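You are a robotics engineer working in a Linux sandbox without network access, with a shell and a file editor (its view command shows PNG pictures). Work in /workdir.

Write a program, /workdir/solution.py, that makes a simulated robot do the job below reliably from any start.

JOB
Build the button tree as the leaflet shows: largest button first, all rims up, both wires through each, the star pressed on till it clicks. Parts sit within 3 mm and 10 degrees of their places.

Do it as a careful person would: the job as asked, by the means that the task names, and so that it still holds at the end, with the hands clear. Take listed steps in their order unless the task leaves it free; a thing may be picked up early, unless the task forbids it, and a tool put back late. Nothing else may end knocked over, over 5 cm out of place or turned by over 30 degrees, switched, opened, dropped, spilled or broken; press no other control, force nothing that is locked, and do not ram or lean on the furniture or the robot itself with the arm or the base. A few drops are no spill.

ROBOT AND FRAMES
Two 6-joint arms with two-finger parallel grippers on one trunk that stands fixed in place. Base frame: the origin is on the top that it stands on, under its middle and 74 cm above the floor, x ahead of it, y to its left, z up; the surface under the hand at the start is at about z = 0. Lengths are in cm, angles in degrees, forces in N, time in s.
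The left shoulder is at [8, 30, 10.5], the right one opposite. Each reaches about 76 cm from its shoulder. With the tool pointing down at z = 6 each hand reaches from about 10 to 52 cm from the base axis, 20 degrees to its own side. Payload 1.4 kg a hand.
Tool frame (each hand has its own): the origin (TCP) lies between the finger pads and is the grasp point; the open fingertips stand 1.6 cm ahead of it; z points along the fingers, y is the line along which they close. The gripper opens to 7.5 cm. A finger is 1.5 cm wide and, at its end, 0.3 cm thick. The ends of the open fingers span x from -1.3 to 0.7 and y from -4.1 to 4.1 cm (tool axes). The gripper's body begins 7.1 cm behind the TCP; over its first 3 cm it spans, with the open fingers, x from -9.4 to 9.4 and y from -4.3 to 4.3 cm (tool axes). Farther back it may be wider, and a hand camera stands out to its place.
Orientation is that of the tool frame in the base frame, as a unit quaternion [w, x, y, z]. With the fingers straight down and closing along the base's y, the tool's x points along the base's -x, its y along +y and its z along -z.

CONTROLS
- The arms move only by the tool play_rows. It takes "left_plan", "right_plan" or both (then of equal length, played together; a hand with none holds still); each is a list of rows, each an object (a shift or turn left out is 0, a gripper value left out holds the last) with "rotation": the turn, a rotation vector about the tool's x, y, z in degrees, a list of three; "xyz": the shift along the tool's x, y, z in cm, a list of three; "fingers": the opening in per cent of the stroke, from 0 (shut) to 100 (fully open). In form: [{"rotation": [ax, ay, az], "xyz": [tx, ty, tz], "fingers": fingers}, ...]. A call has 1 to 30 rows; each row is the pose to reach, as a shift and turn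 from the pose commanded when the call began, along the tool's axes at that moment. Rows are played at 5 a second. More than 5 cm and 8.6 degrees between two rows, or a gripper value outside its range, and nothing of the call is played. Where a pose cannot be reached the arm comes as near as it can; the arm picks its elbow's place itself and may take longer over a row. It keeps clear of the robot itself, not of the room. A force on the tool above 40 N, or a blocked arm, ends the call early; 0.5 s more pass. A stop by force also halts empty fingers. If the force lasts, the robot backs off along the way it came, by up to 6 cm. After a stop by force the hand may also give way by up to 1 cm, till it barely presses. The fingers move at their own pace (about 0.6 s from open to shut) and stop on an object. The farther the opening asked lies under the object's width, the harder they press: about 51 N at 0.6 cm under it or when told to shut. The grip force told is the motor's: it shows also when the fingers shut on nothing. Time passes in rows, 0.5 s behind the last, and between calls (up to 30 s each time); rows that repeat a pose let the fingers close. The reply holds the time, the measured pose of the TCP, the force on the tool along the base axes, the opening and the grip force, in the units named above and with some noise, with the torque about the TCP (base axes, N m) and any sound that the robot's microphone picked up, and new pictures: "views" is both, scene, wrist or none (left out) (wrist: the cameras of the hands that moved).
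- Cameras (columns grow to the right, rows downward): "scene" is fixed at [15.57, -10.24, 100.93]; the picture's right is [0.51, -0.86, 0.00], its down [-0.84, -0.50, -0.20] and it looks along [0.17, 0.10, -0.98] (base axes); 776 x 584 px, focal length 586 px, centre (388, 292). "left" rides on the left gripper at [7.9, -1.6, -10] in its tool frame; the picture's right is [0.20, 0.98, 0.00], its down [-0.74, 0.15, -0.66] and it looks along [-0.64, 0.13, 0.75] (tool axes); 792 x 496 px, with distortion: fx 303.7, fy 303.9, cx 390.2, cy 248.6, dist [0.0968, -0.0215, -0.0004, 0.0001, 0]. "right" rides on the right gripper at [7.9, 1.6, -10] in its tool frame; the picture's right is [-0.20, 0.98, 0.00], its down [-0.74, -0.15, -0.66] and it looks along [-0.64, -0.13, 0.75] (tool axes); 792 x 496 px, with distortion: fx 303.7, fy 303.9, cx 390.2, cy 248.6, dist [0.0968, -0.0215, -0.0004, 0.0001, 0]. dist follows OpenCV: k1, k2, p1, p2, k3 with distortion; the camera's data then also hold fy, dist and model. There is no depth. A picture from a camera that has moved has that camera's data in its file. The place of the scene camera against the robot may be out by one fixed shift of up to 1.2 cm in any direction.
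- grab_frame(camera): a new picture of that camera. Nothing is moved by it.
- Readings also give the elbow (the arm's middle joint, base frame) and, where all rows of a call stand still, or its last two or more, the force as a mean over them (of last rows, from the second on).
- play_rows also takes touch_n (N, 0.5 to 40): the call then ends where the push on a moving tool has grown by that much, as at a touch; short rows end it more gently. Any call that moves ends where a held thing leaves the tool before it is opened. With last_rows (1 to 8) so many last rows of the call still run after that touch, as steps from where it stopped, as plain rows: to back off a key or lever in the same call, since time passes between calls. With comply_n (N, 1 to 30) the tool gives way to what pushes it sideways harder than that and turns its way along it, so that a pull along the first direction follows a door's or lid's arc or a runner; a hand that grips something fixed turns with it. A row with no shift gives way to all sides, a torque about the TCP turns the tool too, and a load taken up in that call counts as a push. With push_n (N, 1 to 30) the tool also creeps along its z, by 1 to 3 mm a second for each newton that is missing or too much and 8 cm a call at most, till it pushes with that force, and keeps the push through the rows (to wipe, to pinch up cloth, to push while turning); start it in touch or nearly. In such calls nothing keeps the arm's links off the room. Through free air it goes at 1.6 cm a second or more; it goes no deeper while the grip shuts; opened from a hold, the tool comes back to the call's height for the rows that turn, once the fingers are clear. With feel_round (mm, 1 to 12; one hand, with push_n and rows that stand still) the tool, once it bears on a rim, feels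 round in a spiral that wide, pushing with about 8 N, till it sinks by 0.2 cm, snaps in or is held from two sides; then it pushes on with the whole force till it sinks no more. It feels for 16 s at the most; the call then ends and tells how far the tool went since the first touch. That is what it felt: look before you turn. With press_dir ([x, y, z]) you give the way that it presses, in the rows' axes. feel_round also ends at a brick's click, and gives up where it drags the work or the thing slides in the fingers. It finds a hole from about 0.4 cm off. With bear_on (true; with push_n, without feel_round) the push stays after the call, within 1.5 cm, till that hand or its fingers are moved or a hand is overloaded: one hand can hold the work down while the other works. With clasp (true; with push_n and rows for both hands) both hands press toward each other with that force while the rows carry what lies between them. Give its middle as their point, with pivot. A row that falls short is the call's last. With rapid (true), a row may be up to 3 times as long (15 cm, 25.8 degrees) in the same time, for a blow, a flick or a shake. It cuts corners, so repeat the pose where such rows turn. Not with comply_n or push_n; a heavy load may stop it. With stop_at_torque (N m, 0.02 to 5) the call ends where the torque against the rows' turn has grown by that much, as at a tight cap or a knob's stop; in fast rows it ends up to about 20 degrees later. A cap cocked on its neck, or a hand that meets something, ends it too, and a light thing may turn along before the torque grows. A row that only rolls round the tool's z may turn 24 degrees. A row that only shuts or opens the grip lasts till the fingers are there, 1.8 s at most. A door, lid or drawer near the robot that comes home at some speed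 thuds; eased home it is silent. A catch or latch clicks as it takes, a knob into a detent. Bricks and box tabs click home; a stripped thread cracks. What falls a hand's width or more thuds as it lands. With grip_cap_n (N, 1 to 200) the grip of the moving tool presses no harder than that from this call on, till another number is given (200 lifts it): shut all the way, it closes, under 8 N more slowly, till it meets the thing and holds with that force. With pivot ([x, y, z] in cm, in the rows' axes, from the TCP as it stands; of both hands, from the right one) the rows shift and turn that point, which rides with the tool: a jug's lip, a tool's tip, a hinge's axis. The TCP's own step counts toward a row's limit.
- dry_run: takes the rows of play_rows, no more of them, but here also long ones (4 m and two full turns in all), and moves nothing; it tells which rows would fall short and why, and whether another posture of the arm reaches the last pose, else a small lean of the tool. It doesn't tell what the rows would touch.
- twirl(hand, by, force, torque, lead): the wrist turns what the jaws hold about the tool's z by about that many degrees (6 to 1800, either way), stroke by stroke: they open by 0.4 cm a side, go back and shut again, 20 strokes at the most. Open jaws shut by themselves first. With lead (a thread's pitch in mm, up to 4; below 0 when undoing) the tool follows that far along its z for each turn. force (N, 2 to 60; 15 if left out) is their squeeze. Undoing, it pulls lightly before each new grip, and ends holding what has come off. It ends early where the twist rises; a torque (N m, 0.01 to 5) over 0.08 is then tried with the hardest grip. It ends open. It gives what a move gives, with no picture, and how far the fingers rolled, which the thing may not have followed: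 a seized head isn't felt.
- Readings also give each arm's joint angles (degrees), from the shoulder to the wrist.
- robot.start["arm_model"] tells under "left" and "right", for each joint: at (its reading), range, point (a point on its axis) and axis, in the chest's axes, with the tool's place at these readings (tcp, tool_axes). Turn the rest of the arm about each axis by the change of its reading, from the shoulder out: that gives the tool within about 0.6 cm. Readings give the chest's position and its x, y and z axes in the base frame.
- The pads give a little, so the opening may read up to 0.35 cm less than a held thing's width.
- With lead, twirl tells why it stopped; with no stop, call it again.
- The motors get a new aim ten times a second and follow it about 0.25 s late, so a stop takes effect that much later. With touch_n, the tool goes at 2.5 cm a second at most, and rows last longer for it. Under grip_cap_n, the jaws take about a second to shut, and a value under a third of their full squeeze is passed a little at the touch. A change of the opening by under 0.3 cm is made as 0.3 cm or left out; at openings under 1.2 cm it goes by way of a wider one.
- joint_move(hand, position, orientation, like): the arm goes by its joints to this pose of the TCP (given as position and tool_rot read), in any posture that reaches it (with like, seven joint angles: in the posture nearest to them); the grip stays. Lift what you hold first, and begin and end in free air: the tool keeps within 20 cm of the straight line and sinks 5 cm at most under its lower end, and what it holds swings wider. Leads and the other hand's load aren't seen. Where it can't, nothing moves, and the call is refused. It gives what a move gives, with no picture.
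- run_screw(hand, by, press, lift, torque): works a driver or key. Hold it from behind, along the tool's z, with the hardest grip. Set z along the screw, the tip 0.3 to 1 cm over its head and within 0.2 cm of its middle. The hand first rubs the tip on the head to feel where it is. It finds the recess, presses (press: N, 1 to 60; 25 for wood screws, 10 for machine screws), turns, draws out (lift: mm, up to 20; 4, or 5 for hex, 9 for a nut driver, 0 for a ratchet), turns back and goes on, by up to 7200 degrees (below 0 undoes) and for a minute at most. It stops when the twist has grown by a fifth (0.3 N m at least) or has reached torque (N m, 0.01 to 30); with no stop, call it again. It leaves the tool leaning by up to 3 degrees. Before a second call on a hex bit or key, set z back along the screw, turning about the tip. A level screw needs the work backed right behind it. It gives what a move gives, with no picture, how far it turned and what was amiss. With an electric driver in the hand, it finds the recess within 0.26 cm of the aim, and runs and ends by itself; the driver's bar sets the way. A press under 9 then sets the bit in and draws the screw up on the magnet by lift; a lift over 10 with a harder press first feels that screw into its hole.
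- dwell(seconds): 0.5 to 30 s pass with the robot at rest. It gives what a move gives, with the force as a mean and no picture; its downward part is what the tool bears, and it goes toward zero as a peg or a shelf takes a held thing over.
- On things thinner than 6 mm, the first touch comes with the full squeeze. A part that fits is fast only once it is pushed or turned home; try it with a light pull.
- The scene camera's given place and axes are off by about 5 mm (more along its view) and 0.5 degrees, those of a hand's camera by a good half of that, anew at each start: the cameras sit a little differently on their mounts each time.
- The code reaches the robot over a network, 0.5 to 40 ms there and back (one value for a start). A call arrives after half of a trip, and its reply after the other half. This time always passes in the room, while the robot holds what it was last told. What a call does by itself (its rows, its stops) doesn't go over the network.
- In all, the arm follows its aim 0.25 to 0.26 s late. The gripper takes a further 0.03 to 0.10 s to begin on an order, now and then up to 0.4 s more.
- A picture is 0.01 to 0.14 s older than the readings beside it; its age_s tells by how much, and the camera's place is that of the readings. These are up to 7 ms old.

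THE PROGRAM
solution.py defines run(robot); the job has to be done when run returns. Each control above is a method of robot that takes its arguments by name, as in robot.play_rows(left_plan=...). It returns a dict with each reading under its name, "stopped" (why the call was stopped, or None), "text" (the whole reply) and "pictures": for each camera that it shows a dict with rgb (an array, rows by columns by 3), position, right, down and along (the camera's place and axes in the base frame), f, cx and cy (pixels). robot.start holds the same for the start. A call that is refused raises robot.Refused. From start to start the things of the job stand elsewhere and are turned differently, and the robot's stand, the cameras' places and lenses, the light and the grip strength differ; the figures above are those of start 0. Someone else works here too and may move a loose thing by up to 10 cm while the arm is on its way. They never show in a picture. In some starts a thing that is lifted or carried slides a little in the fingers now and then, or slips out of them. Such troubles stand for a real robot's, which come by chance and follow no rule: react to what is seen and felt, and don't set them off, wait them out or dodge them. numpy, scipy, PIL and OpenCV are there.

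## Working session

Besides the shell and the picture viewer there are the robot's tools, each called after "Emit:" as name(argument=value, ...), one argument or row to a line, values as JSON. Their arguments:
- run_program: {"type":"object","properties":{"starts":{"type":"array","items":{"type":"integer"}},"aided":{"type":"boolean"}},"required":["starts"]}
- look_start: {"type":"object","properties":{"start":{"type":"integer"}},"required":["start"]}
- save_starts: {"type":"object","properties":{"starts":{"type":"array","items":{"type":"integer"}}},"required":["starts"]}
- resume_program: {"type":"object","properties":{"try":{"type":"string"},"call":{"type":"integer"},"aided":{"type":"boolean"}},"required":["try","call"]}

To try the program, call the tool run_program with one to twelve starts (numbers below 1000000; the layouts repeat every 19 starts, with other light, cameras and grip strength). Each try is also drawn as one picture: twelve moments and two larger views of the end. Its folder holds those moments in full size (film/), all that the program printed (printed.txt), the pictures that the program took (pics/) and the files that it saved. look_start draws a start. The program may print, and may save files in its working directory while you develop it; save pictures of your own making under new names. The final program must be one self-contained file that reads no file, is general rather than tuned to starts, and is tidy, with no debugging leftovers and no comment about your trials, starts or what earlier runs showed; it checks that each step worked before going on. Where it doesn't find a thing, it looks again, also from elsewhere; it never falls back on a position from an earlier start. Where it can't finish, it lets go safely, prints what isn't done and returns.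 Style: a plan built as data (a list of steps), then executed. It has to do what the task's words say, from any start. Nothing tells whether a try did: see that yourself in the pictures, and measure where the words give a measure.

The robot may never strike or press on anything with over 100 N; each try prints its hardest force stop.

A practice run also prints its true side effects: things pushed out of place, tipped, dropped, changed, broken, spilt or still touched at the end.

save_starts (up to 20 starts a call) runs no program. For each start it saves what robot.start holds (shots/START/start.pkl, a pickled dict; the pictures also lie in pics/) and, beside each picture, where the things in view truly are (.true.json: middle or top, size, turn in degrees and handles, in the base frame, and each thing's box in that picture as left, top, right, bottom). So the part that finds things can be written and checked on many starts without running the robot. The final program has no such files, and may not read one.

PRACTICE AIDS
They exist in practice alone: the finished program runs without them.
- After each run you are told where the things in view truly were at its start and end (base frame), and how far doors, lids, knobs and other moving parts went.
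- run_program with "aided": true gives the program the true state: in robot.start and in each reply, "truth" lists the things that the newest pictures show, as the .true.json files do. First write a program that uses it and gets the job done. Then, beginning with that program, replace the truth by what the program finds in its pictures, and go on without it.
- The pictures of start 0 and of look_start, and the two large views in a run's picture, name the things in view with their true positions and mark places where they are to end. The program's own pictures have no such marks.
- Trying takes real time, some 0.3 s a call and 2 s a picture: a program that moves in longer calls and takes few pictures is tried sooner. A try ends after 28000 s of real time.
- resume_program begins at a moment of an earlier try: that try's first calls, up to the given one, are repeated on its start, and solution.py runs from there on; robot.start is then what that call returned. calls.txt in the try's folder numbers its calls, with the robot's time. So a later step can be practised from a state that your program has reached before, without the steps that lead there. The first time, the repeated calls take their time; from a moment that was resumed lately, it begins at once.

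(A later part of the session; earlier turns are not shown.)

```bash
cd /workdir/dev; wc -l p1.py p2.py p3.py p4.py mb.py; cat mb.py
```

```text
  132 p1.py
  643 p2.py
  312 p3.py
  739 p4.py
   33 mb.py
 1859 total
# replay bench for Builder.measure: python3 mb.py mk RUNS.. | python3 mb.py run [sizes]
from ds import *
import multiprocessing as mp
def mk(r):
    L=log(r); ns=shots(L,'measure'); seqs=[]; 
    if not ns or not L[ns[0]][2].get('truths'): return
    grabs=[n for n,e in enumerate(L) if 'state' in e[2]]
    for i,n in enumerate(grabs):
        if n in ns:
            if grabs[i-1] in ns: seqs[-1].append(n)
            else: seqs.append([n])
    for s in seqs:
        S=L[s[0]][2]['state']; k=[a['load'] for a in S['arms'].values() if a['load']][0]
        pickle.dump([L[0]]+[L[n] for n in s],open(f'/workdir/mb/{r}_{s[0]}_{str(k).replace(" ","")}.pkl','wb'))
def job(f):
    L=pickle.load(open(f,'rb')); b=restore(L,1); a=b.holder(); p=a.load; views=(); out=[]
    for n in range(1,len(L)-1,2):
        step(b,n+1); b.robot.n=n; t,st=truth(L,n+1,p),truth(L,n+1,b.stand)
        try:
            way,spin,views=b.measure(a,views)
            c=b.stand.centre-p.centre-(st[0]-t[0]); tilt=np.degrees(np.arccos(min(1,p.pose[2,2])))
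            out.append([length(c[:2]),abs(p.centre[2]-t[0][2]),abs(tilt-t[2]),abs(wrap(spin[2]-st[1]+t[1],180)),*share(b.debug[2].sum(0))])
        except Trouble: out.append([np.nan]*6)
    return os.path.basename(f)[:-4],np.array(out)
if __name__=='__main__':
    if sys.argv[1]=='mk':
        os.makedirs('/workdir/mb',exist_ok=True); [mk(r) for r in runs(*sys.argv[2:])]
    else:
        F=sorted(f for k in (sys.argv[2:] or ['']) for f in glob.glob(f'/workdir/mb/*{k}.pkl')); R=mp.Pool(2).map(job,F,1)
        for k in sorted({n.split('_')[-1] for n,_ in R}):
            A=np.vstack([o for n,o in R if n.endswith(k)]); bad=np.isnan(A[:,0]); G=A[~bad]
            print(k,len(A),'fail',bad.sum(),'gross',((G[:,0]>.25)|(G[:,2]>6)|(G[:,3]>6)).sum(),'xy',np.percentile(G[:,0],[50,90,99]),'z',np.percentile(G[:,1],[90]),'tilt',np.percentile(G[:,2],[50,90,99]).round(1),'yaw',np.percentile(G[:,3],[90,99]).round(1),'sh',np.percentile(G[:,4],[2,10,50]))
        print([(n[:-4],int(np.isnan(o[:,0]).sum()),int(((o[:,0]>.25)|(o[:,2]>6)|(o[:,3]>6)).sum())) for n,o in R if not((o[:,0]<=.25)&(o[:,2]<=6)&(o[:,3]<=6)).all()][:22])
```

```bash
cd /workdir/dev; cat p1.py p2.py
```

```text
"""Builds the button tree: seven buttons, largest first, then the star.

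Each arm first learns its joint offsets by looking at the stand.  A part is
then found in the hand's camera, taken from the table and steered onto the
wires while both hands' cameras watch it from two sides.
Lengths are in cm, angles in degrees, poses are 4 x 4 matrices.
"""
import copy
from collections import namedtuple
from contextlib import suppress
from itertools import product

import cv2
import numpy as np
from scipy.ndimage import gaussian_filter1d, map_coordinates
from scipy.spatial import ConvexHull
from scipy.spatial.transform import Rotation

# ---------------------------------------------------------------- geometry

X, Y, Z = np.eye(3)
RNG = np.random.default_rng(0)
inv = np.linalg.inv


def length(v):
    return np.linalg.norm(v, axis=-1)


def unit(v):
    return v / np.maximum(length(v), 1e-9)[..., None]


def wrap(angle, period=360):
    return (angle + period / 2) % period - period / 2


def bearing(v):
    return np.degrees(np.arctan2(v[..., 1], v[..., 0]))


def shift(v):
    """The pose(s) that shift by the vector(s) v."""
    v = np.asarray(v, float)
    pose = np.tile(np.eye(4), v.shape[:-1] + (1, 1))
    pose[..., :3, 3] = v
    return pose


def turn(axis, angle=1.0):
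    """The pose(s) that turn by the rotation vector(s) axis * angle."""
    v = np.radians(np.asarray(angle, float)[..., None] * axis)
    pose = shift(np.zeros(v.shape))
    pose[..., :3, :3] = Rotation.from_rotvec(v.reshape(-1, 3)).as_matrix().reshape(v.shape + (3,))
    return pose


def rotvec(pose):
    flat = Rotation.from_matrix(pose[..., :3, :3].reshape(-1, 3, 3)).as_rotvec(degrees=True)
    return flat.reshape(pose.shape[:-2] + (3,))


def angle_between(a, b):
    return length(rotvec(a @ inv(b)))


def place(pose):
    return pose[..., :3, 3]


def apply(pose, points):
    return points @ np.swapaxes(pose[..., :3, :3], -1, -2) + place(pose)[..., None, :]


def nudge(pose, step, spin=np.zeros(3)):
    """The pose shifted and turned about its own origin, both along the base axes."""
    return shift(place(pose) + step) @ turn(spin) @ shift(-place(pose)) @ pose


def hand(yaw, tilt):
    """Tool orientation with the fingers leaning by tilt from straight down toward yaw."""
    return turn(Z, yaw) @ turn(Y, 180 - np.asarray(tilt, float))


# -------------------------------------------------------------- kinematics

BASES = {"left": np.array([6.0, 30, 0]), "right": np.array([6.0, -30, 0])}
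AXES = np.array([Z, Y, Y, Y, Z, X])
LINKS = np.array([[2, 0, 10.5], [0, 0, 26.4], [24.5, 0, 6], [7.4, 0, 0], [0, 0, 0], [16.63, 0, -4.4]])
LOW = np.array([-140, -88, -66, -88, -84, -118])
HIGH = np.array([140, 118, 85, 88, 84, 118])
STROKE = 7.5


def frames(base, q):
    """The frames of the six joints and of the tool, for joint angles q."""
    pose, chain = shift(base), []
    for k in range(6):
        pose = pose @ turn(AXES[k], q[..., k])
        chain.append(pose)
        pose = pose @ shift(LINKS[k])
    return np.stack(chain + [pose @ turn(Y, 90)], -3)


def forward(base, q):
    return frames(base, q)[..., 6, :, :]


def inverse(base, pose):
    """Joint angles for the tool pose(s); out of reach, the elbow is beyond its limit."""
    wrist = shift(-base) @ pose @ turn(Y, -90) @ shift(-LINKS[5])
    swing = bearing(place(wrist))
    m = turn(Z, -swing) @ wrist
    pitch = np.arctan2(-m[..., 2, 0], m[..., 0, 0])
    side_bend = np.arcsin(np.clip(m[..., 1, 0], -1, 1))
    roll = np.arctan2(-m[..., 1, 2], m[..., 1, 1])
    r = m[..., 0, 3] - LINKS[0, 0] - LINKS[3, 0] * np.cos(pitch)
    z = m[..., 2, 3] - LINKS[0, 2] + LINKS[3, 0] * np.sin(pitch)
    upper, fore = length(LINKS[1:3])
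    bend = np.arccos(np.clip((r * r + z * z - upper ** 2 - fore ** 2) / (2 * upper * fore), -1, 1))
    shoulder = np.arctan2(r, z) - np.arctan2(fore * np.sin(bend), upper + fore * np.cos(bend))
    elbow = bend - np.arctan2(LINKS[2, 0], LINKS[2, 2])
    rest = np.degrees([shoulder, elbow, pitch - shoulder - elbow, side_bend, roll])
    return np.stack([swing, *rest], -1)


def twists(base, q, point):
    """How a point on the hand shifts (cm) and turns (radians) per radian of each joint: 6 x 6."""
    chain = frames(base, q)[:6]
    axes = np.einsum("kij,kj->ki", chain[:, :3, :3], AXES)
    return np.c_[np.cross(axes, point - place(chain)), axes].T



# ------------------------------------------------------------------ shapes

# Colours are (hue, strength) in the plane of log colour ratios.
RED, WOOD, BRASS, GOLD, DARK = (27, 0.55), (62, 0.45), (77, 0.55), (78, 0.75), (0, 0)
BUTTONS = {5.8: (154, 0.40), 5.3: (140, 0.45), 4.8: (197, 0.55), 4.3: (27, 0.80),
           3.8: (156, 0.47), 3.2: (75, 0.14), 2.6: (132, 0.43)}
HOLE_OFFSET, REEL_TOP, WIRE_TOP = 0.6, 6.2, 12.9
PATCH_HEIGHT = 0.7  # at which a patch of colour is taken to lie
TIP = 1.6  # from the grasp point to the fingertips


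class Trouble(Exception):
    """A step did not work."""


class Solid:
    """A convex piece of a thing.  Its outline is looked for only if it has a colour; slop is its play."""

    def __init__(self, corners, colour=None, slop=0.0):
        self.corners, self.colour, self.slop = np.array(corners, float), colour, slop
        self.planes = np.unique(ConvexHull(self.corners).equations.round(5), axis=0)

    def hides(self, eye, points, margin):
        """Which of the points lie behind or inside the solid, grown by margin."""
        near = self.planes[:, :3] @ eye + self.planes[:, 3] - margin
        far = points @ self.planes[:, :3].T + self.planes[:, 3] - margin
        crossing = near / np.where(near == far, 1e-9, near - far)
        enter = np.where(near >= far, crossing, 0).max(-1, initial=0)
        return enter < np.where(near < far, crossing, 1).min(-1, initial=1)


def ring(radius, height, x=0.0, count=40):
    angles = np.linspace(0, 2 * np.pi, count, endpoint=False)
    return np.c_[x + radius * np.cos(angles), radius * np.sin(angles), np.full(count, height)]


def lathed(profile, colour=None, x=0.0, sides=40):
    """A solid of revolution about an upright axis, from (radius, height) pairs."""
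    return Solid(np.vstack([ring(r, z, x, sides) for r, z in profile]), colour)


def slab(*sections, colour=None):
    """A solid through rectangles, each given as (xs, ys, z)."""
    return Solid([(x, y, z) for xs, ys, z in sections for x in xs for y in ys], colour)


class Thing:
    """Solids that move together.  The origin is the middle of the underside; holes and wires lie along x."""

    middle, rest_doubt = 0.0, np.zeros(6)
    on_edge = draggable = False
    area_range = 0.5, 1.7  # how much of its area a patch of its colour may cover

    def __init__(self, name, solids, pose=None):
        self.name, self.solids, self.pose = name, solids, pose
        self.distance = np.inf  # from the camera that last placed it
        self.lift, self.level = 0.0, True  # how far over the table it was spotted, and whether it lies on it
        self.lost_at = None
        self.fallen = False  # whether it may lie any way up, and on other things
        self.reliefs = [], []  # how much of a rim has shown on its upper and its lower face

    def lost(self, how="is not where it was"):
        """Forgets where the thing is, and returns the trouble that this may mean."""
        if self.pose is not None:
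            self.lost_at, self.pose = self.centre, None
        return Trouble(f"the {self.name} {how}")

    def at(self, pose):
        twin = copy.copy(self)
        twin.pose = pose
        return twin

    def guesses(self, view, middles):
        """The poses in which it may lie on the table near these places."""
        return shift(middles)

    def shoved(self, shove):
        """About where a shove leaves it."""
        return shift(0.8 * shove) @ self.pose

    def fills(self, hold, width):
        """Whether fingers that are so far apart can be holding it in that way."""
        return abs(width + 0.17 - self.span(hold)) < 0.3

    def on_table(self):
        """Its pose as spotted, set down on the table."""
        return shift(-Z * self.lift) @ self.pose

    def looks_like(self, other):
        return abs(self.solids[0].colour[0] - other.solids[0].colour[0]) < 30

    @property
    def centre(self):
        return place(self.pose @ shift(Z * self.middle))

    @property
    def upright(self):
        return self.pose[2, 2] > 0.7


def grid(*values):
    return (axis.ravel().astype(float) for axis in np.meshgrid(*values))


class Button(Thing):
    """A hold is a part's pose in the axes of the tool that holds it."""

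    height, middle, floor = 0.8, 0.4, 0.64
    held_doubt = np.array([0.3, 0.3, 0.3, 5, 5, 0])
    over = shift(Z * height) @ turn(X, 180)

    def __init__(self, across, colour):
        r = across / 2
        super().__init__(f"{across} cm button", [lathed([(r - 0.04, 0), (r, 0.07), (r, 0.67), (r - 0.07, 0.78)], colour)])
        self.radius, self.area = r, np.pi * r * (r + 0.4)

    @property
    def on_edge(self):
        return abs(self.pose[2, 2]) < 0.6

    @property
    def draggable(self):
        return not self.on_edge

    def guesses(self, view, middles):
        yield from shift(middles)
        for middle, yaw in product(middles[:4 * self.fallen], range(0, 180, 30)):
            seen, ray = middle + Z * PATCH_HEIGHT, place(view.pose) - middle
            centre = seen + ray * (self.radius - PATCH_HEIGHT) / ray[2]
            yield shift(centre) @ turn(Z, yaw) @ turn(X, 90) @ shift(-Z * self.middle)

    def on_table(self):
        return super().on_table() if self.on_edge else self.shoved(np.zeros(3))

    def shoved(self, shove):
        return shift(self.centre * [1, 1, 0] + shove) @ turn(Z, bearing(self.pose[:3, 0]))

    def note_rim(self, view):
        """Notes how much of a rim shows on the face that a view sees."""
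        below = int(self.pose[:3, 2] @ (place(view.pose) - self.centre) < 0)
        self.reliefs[below].append(rim_relief(view, self.pose @ self.over if below else self.pose, self.radius))

    def is_rim_down(self):
        """Whether its upper face shows less of a rim than the lower, or than a rim does at the least."""
        upper, lower = (np.median(reliefs or 0.018) for reliefs in self.reliefs)
        return upper < lower

    def span(self, hold):
        return np.full(hold.shape[:-2], 2 * self.radius)

    def passable(self, hold):
        """Whether the hold leaves the top free for the other hand."""
        return ~from_above(hold)

    def top_holds(self):
        """Holds by the rim with the fingertips just short of the underside, and their costs."""
        yaw, tilt = grid(range(0, 360, 10), [-30, -22, -10, 0, 10, 15, 20, 25, 30, 35])
        height = 0.08 + 0.45 * np.abs(np.sin(np.radians(tilt))) + 0.3 * np.cos(np.radians(tilt))
        return inv(shift(np.outer(height, Z)) @ hand(yaw, tilt) @ shift([-0.12, 0, 0.3 - TIP])), ((tilt - 22) / 20) ** 2

    def grasps(self):
        """Tool poses that take it from where it lies, the holds that they give, and their costs."""
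        holds, costs = self.top_holds()
        holds = holds if self.upright else holds @ self.over
        return self.pose @ inv(holds), holds, costs + (np.inf if self.on_edge else 0)


class Star(Thing):
    height, middle, radius, area, area_range = 4.4, 1.9, 2.5, 11.0, (0.3, 3)
    # It lies on its side or stands; after a fall it may also be on edge or on two points.
    rests = [shift([0, 1.7, 1.45]) @ turn(X, 103), np.eye(4),
             shift([-1.7, 0, 1.2]) @ turn(Y, 79), shift([-0.7, 0, 3.57]) @ turn(Y, 144)]
    rest_doubt = np.array([0, 0, 0.05, 8, 8, 15])
    held_doubt = np.array([0.3, 0.3, 0.3, 6, 6, 6])

    def __init__(self):
        point = np.array([(x, y, z) for x, z in [(0, 0), (0.54, 0.74), (0, 1.87), (-0.54, 0.74)] for y in (-0.35, 0.35)])
        points = [Solid(apply(shift(Z * 2.55) @ turn(Y, 72 * k), point), GOLD) for k in range(5)]
        super().__init__("star", [lathed([(1.2, 0), (1.2, 1.3)], GOLD)] + points)

    def guesses(self, view, middles):
        """For each way to lie, the turns with which most of it falls on its colour."""
        foot, *points = (0.85 * solid.corners + 0.15 * solid.corners.mean(0) for solid in self.solids)
        yaws, (x, y) = np.arange(0, 360, 10), grid(*[np.arange(-1.5, 1.6, 0.375)] * 2)
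        for rest, middle in product(self.rests if self.fallen else self.rests[:2], middles):
            poses = shift(middle + np.c_[x, y, 0 * x]) @ turn(Z, yaws)[:, None] @ rest
            pixels = view.pixels(apply(poses, np.vstack([foot[::5], *points])))
            cover = np.tanh(likeness(view.sample(pixels), GOLD) / 0.2).mean(-1)
            best = cover.max(1)
            peaks = (best >= np.roll(best, 1)) & (best > np.roll(best, -1)) & (best > 0.6)
            yield from (poses[k, cover[k].argmax()] for k in np.argsort(-best * peaks)[:3] if peaks[k])

    def span(self, hold):
        """The width between the fingers: across the points, the faces or the foot, or from end to end."""
        closing = np.abs(hold[..., 1, :3]).argmax(-1)
        return np.where(from_above(hold), np.choose(closing, [3.56, 0.7, 0]), np.where(closing == 2, self.height, 2.4))

    def passable(self, hold):
        return self.span(hold) == 2.4

    def fills(self, hold, width):
        return super().fills(hold, width) if from_above(hold) or self.passable(hold) else width > 1.5

    def top_holds(self):
        """Holds by its two faces or, less firmly, by its side points, and their costs."""
        yaw, tilt = grid([0, 90, 180, 270], range(0, 46, 5))
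        points = yaw % 180 > 0
        tools = shift(np.outer(np.where(points, 3.13, 1.95), Z)) @ hand(yaw, tilt) @ shift(np.outer(0.7 * points - TIP, Z))
        return inv(tools), ((tilt - 18) / 20) ** 2 + 6 * points

    def grasps(self):
        """On its side it is taken by the foot or, just to move it, from end to end."""
        if self.upright:
            holds, costs = self.top_holds()
            return self.pose @ inv(holds), holds, costs
        # Each way: the place along the star, the fingers' turn, how far they may be askew and line it up, a cost.
        ways = np.array([(0.7, 0, askew, (askew / 14) ** 2) for askew in (-24, -12, 0, 12, 24)] + [(2.2, 90, 0, 4)])
        way, side, tilt = grid(range(len(ways)), [0, 180], range(-32, 41, 6))
        along, yaw, askew, costs = ways[way.astype(int)].T
        middles = apply(self.pose, np.outer(along, Z)) - np.outer(0.1 * (along > 1), Z)
        tools, lined_up = (shift(middles) @ hand(bearing(self.pose[:3, 2]) + side + yaw + off, tilt)
                           @ shift([0.1, 0, 0.65 - TIP]) for off in (askew, 0))
        awkward = (along < 1) & np.where(side, tilt > 15, tilt < 0)
        return tools, inv(lined_up) @ self.pose, np.where(awkward, np.inf, costs + ((tilt - 12) / 25) ** 2)


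def from_above(hold):
    """Whether the hand comes from above when the part is upright."""
    return hold[..., 2, 2] < -0.6


class Stand(Thing):
< truncated lines 367-537 >
...olids if other.colour == solid.colour], thing.pose)
    good[good] = (in_sight(eye, world, [other for other in around if other is not thing])
                  & in_sight(eye, world, [thing], -0.01, solid) & in_sight(eye, 2 * world - eye, [alike], -0.01, solid))
    return points[0, good], pixels[good], normals[good]


def edges(view, thing, around, reach):
    """For each solid in sight: outline points, where their edges show within reach pixels, normals, clearness."""
    eye, steps, profiles = view.pose, np.arange(-reach - 3, reach + 3.1, 0.5), {}
    shifts = np.stack(np.meshgrid(*[np.arange(-reach, reach + 0.1, max(0.5, reach / 12))] * 2), -1).reshape(-1, 2)
    shifts = shifts[length(shifts) <= reach]
    votes = np.zeros(len(shifts))
    for solid in thing.solids:
        points, pixels, normals = outline(view.lens, eye, thing, solid, around) if solid.colour else ([],) * 3
        if not len(points):
            continue
        lines = pixels[:, None] + steps[:, None] * normals[:, None]
        along = normals[:, None, ::-1] * [1, -1]
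        colours = np.mean([view.sample(lines + k * along) for k in (-1, 0, 1)], 0)
        slope = length(gaussian_filter1d(colours ** GAMMA, 1.2, 1, order=1))
        slope /= GAMMA * (colours.mean((1, 2))[:, None] + 20) ** (GAMMA - 0.5)
        like = likeness(colours, solid.colour)
        fade = 4 * np.clip(np.roll(like, 3, 1) - np.roll(like, -4, 1), 0, 0.5) + view.lenience
        peak = (slope >= np.roll(slope, 1, 1)) & (slope > np.roll(slope, -1, 1)) & (np.abs(steps) <= reach)
        clear = peak * np.minimum(fade, 1) * np.minimum(slope / 0.25, 1)
        at_shifts = np.rint(2 * (normals @ shifts.T - steps[0])).astype(int)
        votes += np.take_along_axis(gaussian_filter1d(clear, 1 + reach / 5, 1), at_shifts, 1).sum(0)
        profiles[solid] = points, pixels, normals, slope, peak * slope ** 0.5 * fade, clear
    agreed, found = shifts[(votes * (1 - 0.2 * (length(shifts) / reach) ** 2)).argmax()], {}
    for solid, (points, pixels, normals, slope, merit, clear) in profiles.items():
        near = np.exp(-((steps - (normals @ agreed)[:, None]) / (0.7 * reach)) ** 2)
        rows, best = np.arange(len(points)), (merit * near).argmax(1).clip(1, len(steps) - 2)
        a, b, c = (slope[rows, best + k] for k in (-1, 0, 1))
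        miss = steps[best] + 0.25 * np.clip((a - c) / np.minimum(a - 2 * b + c, -1e-9), -1, 1)
        found[solid] = points, pixels + miss[:, None] * normals, normals, clear[rows, best]
    return found


def evidence(lens, eye, thing, matches, scale):
    """Normal equations (6 x 7) for a thing's shift and turn in one view, and how many of its points agree."""
    equations, count, agree = np.zeros((7, 7)), 0, 0
    for solid, (points, pixels, normals, clear) in matches.items():
        world = apply(thing.pose, points)
        probes = lens.pixels(apply(inv(eye), world + 0.01 * np.eye(4, 3, -1)[:, None]))
        miss, *beside = ((probes - pixels) * normals).sum(-1)
        push = (np.array(beside) - miss).T / 0.01
        rows = np.c_[push, np.cross(world - place(thing.pose), push), miss, normals, np.ones(len(miss))]
        full = rows.T @ (rows * (clear / (scale ** 2 + miss ** 2))[:, None])
        # The whole outline may be shifted and grown a little without telling anything about the pose.
        slop = 0.15 + solid.slop * length(push).mean()
        shared = full[7:, 7:] + np.diag(1 / np.array([slop, slop, 0.3]) ** 2)
        equations += full[:7, :7] - full[:7, 7:] @ np.linalg.solve(shared, full[7:, :7])
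        count, agree = count + len(miss), agree + (clear * (np.abs(miss) < 0.5 + 0.03 * length(push))).sum()
    return equations[:6], count, agree


def fit(views, doubts, around=(), reaches=(6, 4, 3, 2), play=0.0, learn=False, afresh=True):
    """Moves things till their outlines lie on the edges in the views (those found earlier, unless afresh).

    doubts maps each thing to how far it may be off: x, y, z and the turns about them.  play is the
    degrees by which the joints may be off in one view; with learn, the arms' own errors are fitted too.
    Returns, for each view and thing, how many outline points are in sight and how many of them agree.
    """
    arms = list({view.arm: 0 for view in views})
    spreads = {**doubts, **{view: [play] * 6 for view in views}, **{arm: learn * ARM_DOUBT for arm in arms}}
    ends = np.cumsum([len(spread) for spread in spreads.values()])
    slot = {key: np.arange(end - len(spreads[key]), end) for key, end in zip(spreads, ends)}
    stiffness = 1 / np.maximum(np.concatenate(list(spreads.values())), 1e-5) ** 2
    moved = np.zeros(len(stiffness))
    per_degree = np.diag(np.r_[1, 1, 1, np.radians([1, 1, 1])])
    tally = np.zeros((len(views), len(doubts), 2))
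    for reach in reaches:
        for view in views if afresh else ():
            hiding = [*doubts, *around, *view.own_hand()]
            view.matches.update({thing: edges(view, thing, hiding, reach) | view.holes.get(thing, {}) for thing in doubts})
        for scale in (reach / 2, reach / 3.5):
            normal, pull = np.diag(stiffness), stiffness * moved
            for i, view in enumerate(views):
                eye = view.pose
                for j, thing in enumerate(doubts):
                    if view.matches.get(thing):
                        equations, *tally[i, j] = evidence(view.lens, eye, thing, view.matches[thing], scale)
                        joints = np.radians(twists(view.arm.base, view.q, place(thing.pose)))
                        lever = np.c_[per_degree, -joints, -joints @ np.eye(6, 9) - np.eye(6, 3) @ view.arm.base_shifts]
                        columns = np.r_[slot[thing], slot[view], slot[view.arm]]
                        normal[np.ix_(columns, columns)] += lever.T @ equations[:, :6] @ lever
                        pull[columns] += lever.T @ equations[:, 6]
            step = -np.linalg.solve(normal, pull)
            moved += step
            for thing in doubts:
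                thing.pose = nudge(thing.pose, *step[slot[thing]].reshape(2, 3))
            for view in views:
                view.play = view.play + step[slot[view]]
            for arm in arms:
                arm.set_errors(arm.errors + step[slot[arm]])
    return tally


def share(tally):
    """The share of the outline points that agree; too few points count against it."""
    return tally[..., 1] / (tally[..., 0] + 8)


def face_wires(views, stand):
    """Turns the stand till its wires lie where they show."""
    angles = np.arange(-90, 90, 1.0)
    wires = [(x, 0, z) for x in (-HOLE_OFFSET, HOLE_OFFSET) for z in np.linspace(stand.top + 0.5, WIRE_TOP - 0.3, 12)]
    world = apply(stand.pose @ turn(Z, angles), np.array(wires))
    total = np.zeros(len(angles))
    for view in views:
        pixels = view.pixels(world)
        usable = view.lens.shows(pixels, 2) & in_sight(place(view.pose), world, view.own_hand())
        total += (likeness(view.sample(pixels), BRASS) * usable.all(0)).mean(1)
    stand.pose = stand.pose @ turn(Z, angles[gaussian_filter1d(total, 2, mode="wrap").argmax()])


def face_holes(view, part, within=90):
    """Turns a button till its holes lie on two dark spots, and notes in the view where these show."""
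    cell, floor = 0.02, part.floor if part.pose[:3, 2] @ (place(view.pose) - part.centre) > 0 else 0
    ticks = np.arange(-60, 61) * cell
    face = np.stack(np.meshgrid(ticks, ticks, [floor]), -1)[:, :, 0]
    dark = likeness(view.sample(view.pixels(apply(part.pose, face))), DARK).astype(np.float32)
    spots = np.maximum(cv2.GaussianBlur(dark, (0, 0), 0.1 / cell) - cv2.GaussianBlur(dark, (0, 0), 0.22 / cell), 0)
    spins = turn(Z, np.arange(-within, within, 0.5))
    pairs = np.array([cv2.getRectSubPix(spots, (35, 35), 60 + hole) * cv2.getRectSubPix(spots, (35, 35), 60 - hole)
                      for hole in spins[:, :2, 0] * HOLE_OFFSET / cell])
    best, row, column = np.unravel_index(pairs.argmax(), pairs.shape)
    part.dbg = np.array([column - 17, row - 17]) * cell, rotvec(spins[best])[2], pairs.max() ** 0.5
    if pairs.max() > 0.1 ** 2:
        holes = np.repeat([[-HOLE_OFFSET, 0, floor], [HOLE_OFFSET, 0, floor]], 8, 0)
        pixels = view.pixels(apply(part.pose @ shift([(column - 17) * cell, (row - 17) * cell, 0]) @ spins[best], holes))
        view.holes[part] = {HOLE: (holes, pixels, np.tile(ring(1, 0, count=8)[:, :2], (2, 1)), np.ones(16))}
        part.pose = part.pose @ spins[best]


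def rim_relief(view, pose, radius):
    """How far the inner wall of a rim stands out from the floor and the rim's top, on the far side of a button's face."""
    eye, wall = place(view.pose), max(0.78 * radius, 1.07)
    section = np.array([[wall - 0.12, 0, Button.floor], [wall, 0, 0.72], [wall + 0.09, 0, Button.height]])
    spins = turn(Z, bearing(-apply(inv(pose), eye[None])[0]) + np.linspace(-75, 75, 60))
    local = apply(spins[:, None], section + np.outer([-0.05, 0, 0.05], X)[:, None])
    off_holes = length(np.abs(local[:, 1, 0, :2]) - [HOLE_OFFSET, 0]) > 0.36
    usable = (off_holes & in_sight(eye, apply(pose, local), view.own_hand(), 0.12).all((1, 2)))[:, None, None]
    shade = likeness(view.sample(view.pixels(apply(pose, local))), DARK) * usable
    floor, middle, top = (shade.reshape(10, -1, 3, 3).sum(1) / (usable.reshape(10, -1, 1, 1).sum(1) + 1)).T
    return np.abs(middle - np.median([floor, middle, top], 0)).mean(1).max()


def candidates(view, thing):
    """Where the thing was last, and where the colours tell that it may lie; a fallen one may touch one of its colour."""
    last = thing.lost_at if thing.pose is None else thing.centre
    if last is not None and view.lens.shows(view.pixels(last[None]), 0).all():
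        yield last[:2]
    patches = [(outer, cv2.moments(outer)) for outer in view.patches(thing.solids[0].colour)]
    least, most = np.multiply(thing.area_range, thing.area) * (np.array([0.6, 1.6]) if thing.fallen else 1)
    yield from ((m["m10"] / m["m00"], m["m01"] / m["m00"]) for outer, m in patches if least < m["m00"] < most)
    for outer, m in patches:
        if thing.fallen and isinstance(thing, Button) and 1.2 * thing.area < m["m00"] < 200:
            ticks = (np.arange(low, high, 0.7 * thing.radius) for low, high in zip(outer.min(0), outer.max(0)))
            yield from (xy for xy in zip(*grid(*ticks)) if cv2.pointPolygonTest(outer, xy, True) > thing.radius / 2)


def spot(view, thing, doubt=0.3, backdrop=Backdrop(shift(58 * X), 58)):
    """The thing where it lies on the table in a view, or None; doubt is how far off the table may be (cm)."""
    best, found = 0.6, None
    doubts = thing.rest_doubt + [3, 3, doubt, 2 * doubt, 2 * doubt, 0] + thing.fallen * np.array([0, 0, 0.4, 10, 10, 15])
    middles = np.array([(x, y, 0) for x, y in candidates(view, thing) if x > -8 and abs(y) < 56]).reshape(-1, 3)
    for rest in thing.guesses(view, middles[backdrop.room(middles) > -1.5]):
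        twin = thing.at(rest)
        twin.solids = [solid for solid in thing.solids if solid.colour != BRASS]  # the wires may be turned any way
        twin.distance = length(place(view.pose) - twin.centre)
        reach = 4 + 80 * thing.radius / twin.distance
        if share(fit([view], {twin: doubts}, (), [reach] * (1 + (doubt > 1)) + [6, 3])) < 0.25:
            continue
        score = share(fit([view], {twin: doubts / 2}, (), (3, 2)))[0, 0]
        lean, twin.lift = length(twin.pose[2, :3] - rest[2, :3]), (twin.centre - thing.at(rest).centre)[2]
        twin.level = abs(twin.pose[2, 2] - rest[2, 2]) < 0.1 and lean < 0.07 + doubt / 10 + 0.3 * isinstance(thing, Star)
        twin.level &= abs(twin.lift) < 2.5 * doubt
        if score > best and (twin.level or thing.fallen and -0.4 < twin.lift < 2):
            best, found = score, twin
        if best > 0.85:
            break
    return found


def find_backdrop(views):
    """The feet of the leaflet and of the boxes: the long straight edges on the table that the views agree on."""
    xs, ys = np.arange(30, 75, 0.25), np.arange(-55, 55, 0.25)
    table = np.stack(np.meshgrid(xs, ys, [0]), -1)[:, :, 0]
    total, count = 0, 1
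    for view in views:
        pixels = view.pixels(table)
        shown = view.lens.shows(pixels, 2) & in_sight(place(view.pose), table, view.own_hand(), 0.5)
        step = np.abs(gaussian_filter1d(likeness(view.sample(pixels), DARK), 1, order=1))
        total, count = total + shown * np.minimum(gaussian_filter1d(step, 2), 0.04), count + shown
    x, y, yaw = grid(xs[:-40], range(-20, 21, 2), range(-15, 16))
    feet = shift(np.c_[x, y, 0 * x]) @ turn(Z, yaw)
    cells = 4 * (apply(feet, np.outer(range(-20, 21), Y)) - table[0, 0])
    best = map_coordinates(total / count, [cells[..., 1], cells[..., 0]], order=1).mean(1).argmax()
    beside = (total / count)[np.abs(np.abs(ys - y[best]) - 34) < 10].mean(0)
    return Backdrop(shift(-X) @ feet[best], xs[beside.argmax()] - 1)


def learn_mount(arm, views):
    """Shifts the camera on its mount till the open fingers show where they are."""
    blend = copy.copy(views[0])
    blend.image = np.percentile([view.image for view in views], 80, 0).astype(np.float32)
    blend.width, blend.matches = None, {}
    fingers = Thing("fingers", finger(-1, -STROKE / 2) + finger(1, STROKE / 2), blend.tool)
    if share(fit([blend], {fingers: [0.4] * 3 + [0] * 3}, reaches=(16, 12, 8, 5, 3, 2))) > 0.6:
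        arm.mount = inv(fingers.pose) @ blend.pose


def learn_offsets(views, stand, buttons):
    """Finds the joint offsets with which all views agree on where the stand and the buttons are."""
    def adjust(things):
        for view in views:
            view.play = np.zeros(6)
            view.arm.set_errors(np.zeros(9))
        doubts = {thing: [5, 5, 0, 0, 0, 0] for thing in things}
        return fit(views, doubts, reaches=(60, 30, 15, 8, 4, 2, 2), play=0.15, learn=True, afresh=False)

    # First by the height and tilt at which unmistakable things seem to lie, then by their places in all views.
    plain = [stand] + [one for one in buttons if sum(one.looks_like(other) for other in buttons) == 1]
    alone = [twin for view in views for thing in plain if (twin := spot(view, thing, 2.0))]
    for twin in alone:
        twin.pose = shift(place(twin.pose) * [1, 1, 0]) @ turn(Z, bearing(twin.pose[:3, 0]))
    adjust(alone)
    shared = []
    for thing in [stand, *buttons]:
        seen = {view: twin for view in views if (twin := spot(view, thing, 0.4))}
        if len(seen) > 1:
            places = np.array([place(twin.pose) * [1, 1, 0] for twin in seen.values()])
            shared.append(thing.at(shift(places[(length(places[:, None] - places) < 3).sum(1).argmax()])))
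            for view, twin in seen.items():
                spin = turn(Z, bearing(twin.pose[:3, 0]))
                view.matches[shared[-1]] = {solid: (apply(spin, points), *rest)
                                            for solid, (points, *rest) in view.matches[twin].items()}
    return adjust(shared)
```

```bash
cd /workdir/dev; sed -n 205,390p p2.py
```

```text
    def top_holds(self):
        """Holds by its two faces or, less firmly, by its side points, and their costs."""
        yaw, tilt = grid([0, 90, 180, 270], range(0, 46, 5))
        points = yaw % 180 > 0
        tools = shift(np.outer(np.where(points, 3.13, 1.95), Z)) @ hand(yaw, tilt) @ shift(np.outer(0.7 * points - TIP, Z))
        return inv(tools), ((tilt - 18) / 20) ** 2 + 6 * points

    def grasps(self):
        """On its side it is taken by the foot or, just to move it, from end to end."""
        if self.upright:
            holds, costs = self.top_holds()
            return self.pose @ inv(holds), holds, costs
        # Each way: the place along the star, the fingers' turn, how far they may be askew and line it up, a cost.
        ways = np.array([(0.7, 0, askew, (askew / 14) ** 2) for askew in (-24, -12, 0, 12, 24)] + [(2.2, 90, 0, 4)])
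        way, side, tilt = grid(range(len(ways)), [0, 180], range(-32, 41, 6))
        along, yaw, askew, costs = ways[way.astype(int)].T
        middles = apply(self.pose, np.outer(along, Z)) - np.outer(0.1 * (along > 1), Z)
        tools, lined_up = (shift(middles) @ hand(bearing(self.pose[:3, 2]) + side + yaw + off, tilt)
                           @ shift([0.1, 0, 0.65 - TIP]) for off in (askew, 0))
        awkward = (along < 1) & np.where(side, tilt > 15, tilt < 0)
        return tools, inv(lined_up) @ self.pose, np.where(awkward, np.inf, costs + ((tilt - 12) / 25) ** 2)


def from_above(hold):
    """Whether the hand comes from above when the part is upright."""
    return hold[..., 2, 2] < -0.6


class Stand(Thing):
    radius, area = 5.0, 85.0
    rest_doubt = np.array([0, 0, 0, 0, 0, 2])

    def __init__(self):
        wire = [(0.15, REEL_TOP), (0.15, WIRE_TOP - 0.25), (0.03, WIRE_TOP)]
        super().__init__("stand", [lathed([(5, 0), (5, 1.06), (4.92, 1.18), (2, 1.5)], RED),
                                   lathed([(2.1, REEL_TOP - 0.5), (2.1, REEL_TOP)], WOOD),
                                   lathed([(1.7, 1.5), (1.7, REEL_TOP - 0.5)], sides=16)]
                         + [lathed(wire, BRASS, x, 12) for x in (-HOLE_OFFSET, HOLE_OFFSET)])
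        self.top, self.height = REEL_TOP, WIRE_TOP  # where the next part will sit, and the highest point

    def stack(self, part):
        self.solids = self.solids + [Solid(solid.corners + Z * self.top, solid.colour, 0.05) for solid in part.solids]
        self.top += part.height
        self.height = max(self.height, self.top)


class Backdrop(namedtuple("Backdrop", "leaflet boxes")):
    """The leaflet, by the pose of its foot's middle, and the x at which the boxes beside it begin."""

    def room(self, points):
        x, y, z = np.moveaxis(apply(inv(self.leaflet), points), -1, 0)
        return np.minimum(np.maximum(0.9 * (z / 2 - x), np.abs(y) - 23),  # it leans back
                          np.max([self.boxes - points[..., 0], z - 8.3, 19 - np.abs(y)], 0))


def finger(sign, y=0.0):
    """A finger in the tool's axes, with its pad in the plane at y."""
    end = ((-0.58, 0.58), (y, y + 0.29 * sign), TIP)
    waist = ((-2.86, 0.73), (y, y + 0.7 * sign), -1.3)
    root = ((-8.2, 1.4), (y, y + 2.3 * sign), -6.2)
    return [slab(end, waist, colour=DARK), slab(waist, root)]


HOLE = lathed([(0.2, 0), (0.2, 0.1)], sides=8)
FINGERS = {sign: finger(sign) for sign in (-1, 1)}
PALM = [slab(((-9.4, 1.2), (-4.3, 4.3), -6.2), ((-9.4, 1.2), (-4.3, 4.3), -10)),
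        lathed([(3.2, -10), (3.2, -19)], x=-4.4, sides=8)]


def hand_things(pose, width):
    """The palm and the two fingers of a hand."""
    fingers = [Thing("finger", FINGERS[sign], pose @ shift(Y * sign * width / 2)) for sign in (-1, 1)]
    return [Thing("palm", PALM, pose)] + fingers


def in_sight(eye, points, things, margin=0.1, own=None):
    """Which of the points none of the things hides from the eye."""
    free = np.ones(points.shape[:-1], bool)
    for thing in things:
        back = inv(thing.pose)
        local_eye, local = apply(back, eye[None])[0], apply(back, points)
        for solid in thing.solids:
            if solid is not own:
                free &= ~solid.hides(local_eye, local, margin)
    return free


# ---------------------------------------------------------------- pictures

class Lens:
    def __init__(self, picture):
        self.focus = np.array([picture["f"], picture.get("fy", picture["f"])])
        self.centre = np.array([picture["cx"], picture["cy"]])
        self.warp = np.array(picture.get("dist", np.zeros(5)), float)
        self.size = np.array(picture["rgb"].shape[1::-1])

    def pixels(self, local):
        """Where points given in the camera's axes show in the picture."""
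        flat = local[..., :2] / np.maximum(local[..., 2:], 1e-3)
        k1, k2, p1, p2, k3 = self.warp
        r = np.minimum((flat ** 2).sum(-1, keepdims=True), 3.5)
        skew = np.array([p2, p1])
        gain = 1 + r * (k1 + r * (k2 + r * k3)) + 2 * (flat @ skew)[..., None]
        return (flat * gain + r * skew) * self.focus + self.centre

    def rays(self, pixels):
        flat = cv2.undistortPoints(((pixels - self.centre) / self.focus).reshape(-1, 1, 2), np.eye(3), self.warp)
        return np.c_[flat[:, 0], np.ones(len(flat))]

    def shows(self, pixels, border):
        return ((pixels > border) & (pixels < self.size - 1 - border)).all(-1)


def camera_pose(picture):
    pose = shift(picture["position"])
    pose[:3, :3] = Rotation.from_matrix(np.array([picture[k] for k in ("right", "down", "along")]).T).as_matrix()
    return pose


class View:
    """A hand camera's picture with its grey balanced.  Its pose follows the arm's offsets and its own play."""

    def __init__(self, picture, arm):
        rgb = picture["rgb"].astype(np.float32) + 1
        light = rgb.mean(2)
        bright = light >= np.median(light)
        self.image = rgb / np.median(rgb[bright] / light[bright, None], 0)
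        self.arm, self.lens, self.width = arm, arm.lens, arm.width
        self.read = inverse(arm.told_base, camera_pose(picture) @ inv(arm.told_mount))
        self.play = np.zeros(6)
        self.matches, self.holes = {}, {}
        self.lenience = 0.2  # what an edge counts where the thing's colour does not show at it

    @property
    def q(self):
        return self.read + self.arm.offsets + self.play

    @property
    def tool(self):
        return forward(self.arm.base, self.q)

    @property
    def pose(self):
        return self.tool @ self.arm.mount

    def own_hand(self):
        return [] if self.width is None else hand_things(self.tool, self.width)

    def pixels(self, points):
        return self.lens.pixels(apply(inv(self.pose), points))

    def sample(self, pixels):
        flat = pixels.reshape(len(pixels), -1, 2).astype(np.float32)
        colours = cv2.remap(self.image, flat, None, cv2.INTER_LINEAR, borderMode=cv2.BORDER_REPLICATE)
        return colours.reshape(pixels.shape[:-1] + (3,))

    def patches(self, colour):
        """The outlines of the patches of a colour, as they lie over the table."""
        mask = likeness(cv2.GaussianBlur(self.image, (0, 0), 1), colour) > min(0.6, 0.3 + 0.04 / colour[1])
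        mask = cv2.morphologyEx(mask.astype(np.uint8), cv2.MORPH_OPEN, np.ones((3, 3)))
        pose, found = self.pose, []
        for contour in cv2.findContours(mask, cv2.RETR_EXTERNAL, cv2.CHAIN_APPROX_SIMPLE)[0]:
            rays = self.lens.rays(cv2.convexHull(contour)[:, 0]) @ pose[:3, :3].T
            if cv2.contourArea(contour) > 60 and unit(rays)[:, 2].max() < -0.25:
                found.append(np.float32(pose[:2, 3] + rays[:, :2] * (PATCH_HEIGHT - pose[2, 3]) / rays[:, 2:]))
        return found


def likeness(rgb, colour):
    """About 1 where a pixel has the colour and 0 where it is grey or of another hue."""
    if colour is DARK:
        return -np.log(rgb.mean(-1) + 10)
    red, green, blue = np.moveaxis(np.log(rgb + 10), -1, 0)
    a, b = (red - green) / 2 ** 0.5, (red + green - 2 * blue) / 6 ** 0.5
    cos, sin = np.cos(np.radians(colour[0])), np.sin(np.radians(colour[0]))
    along, aside = a * cos + b * sin, b * cos - a * sin
    return np.clip(along / colour[1], 0, 1) * np.exp(-(aside / (0.05 + 0.3 * np.abs(along))) ** 2)


# ------------------------------------------------- fitting shapes to pictures

GAMMA = 2.2  # a lens blurs in linear light, so edges are located there
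ARM_DOUBT = np.array([0.8, 0.6, 1.2, 3, 2, 2, 0.25, 0.25, 0.3])  # joint offsets, then a shift of the base
```

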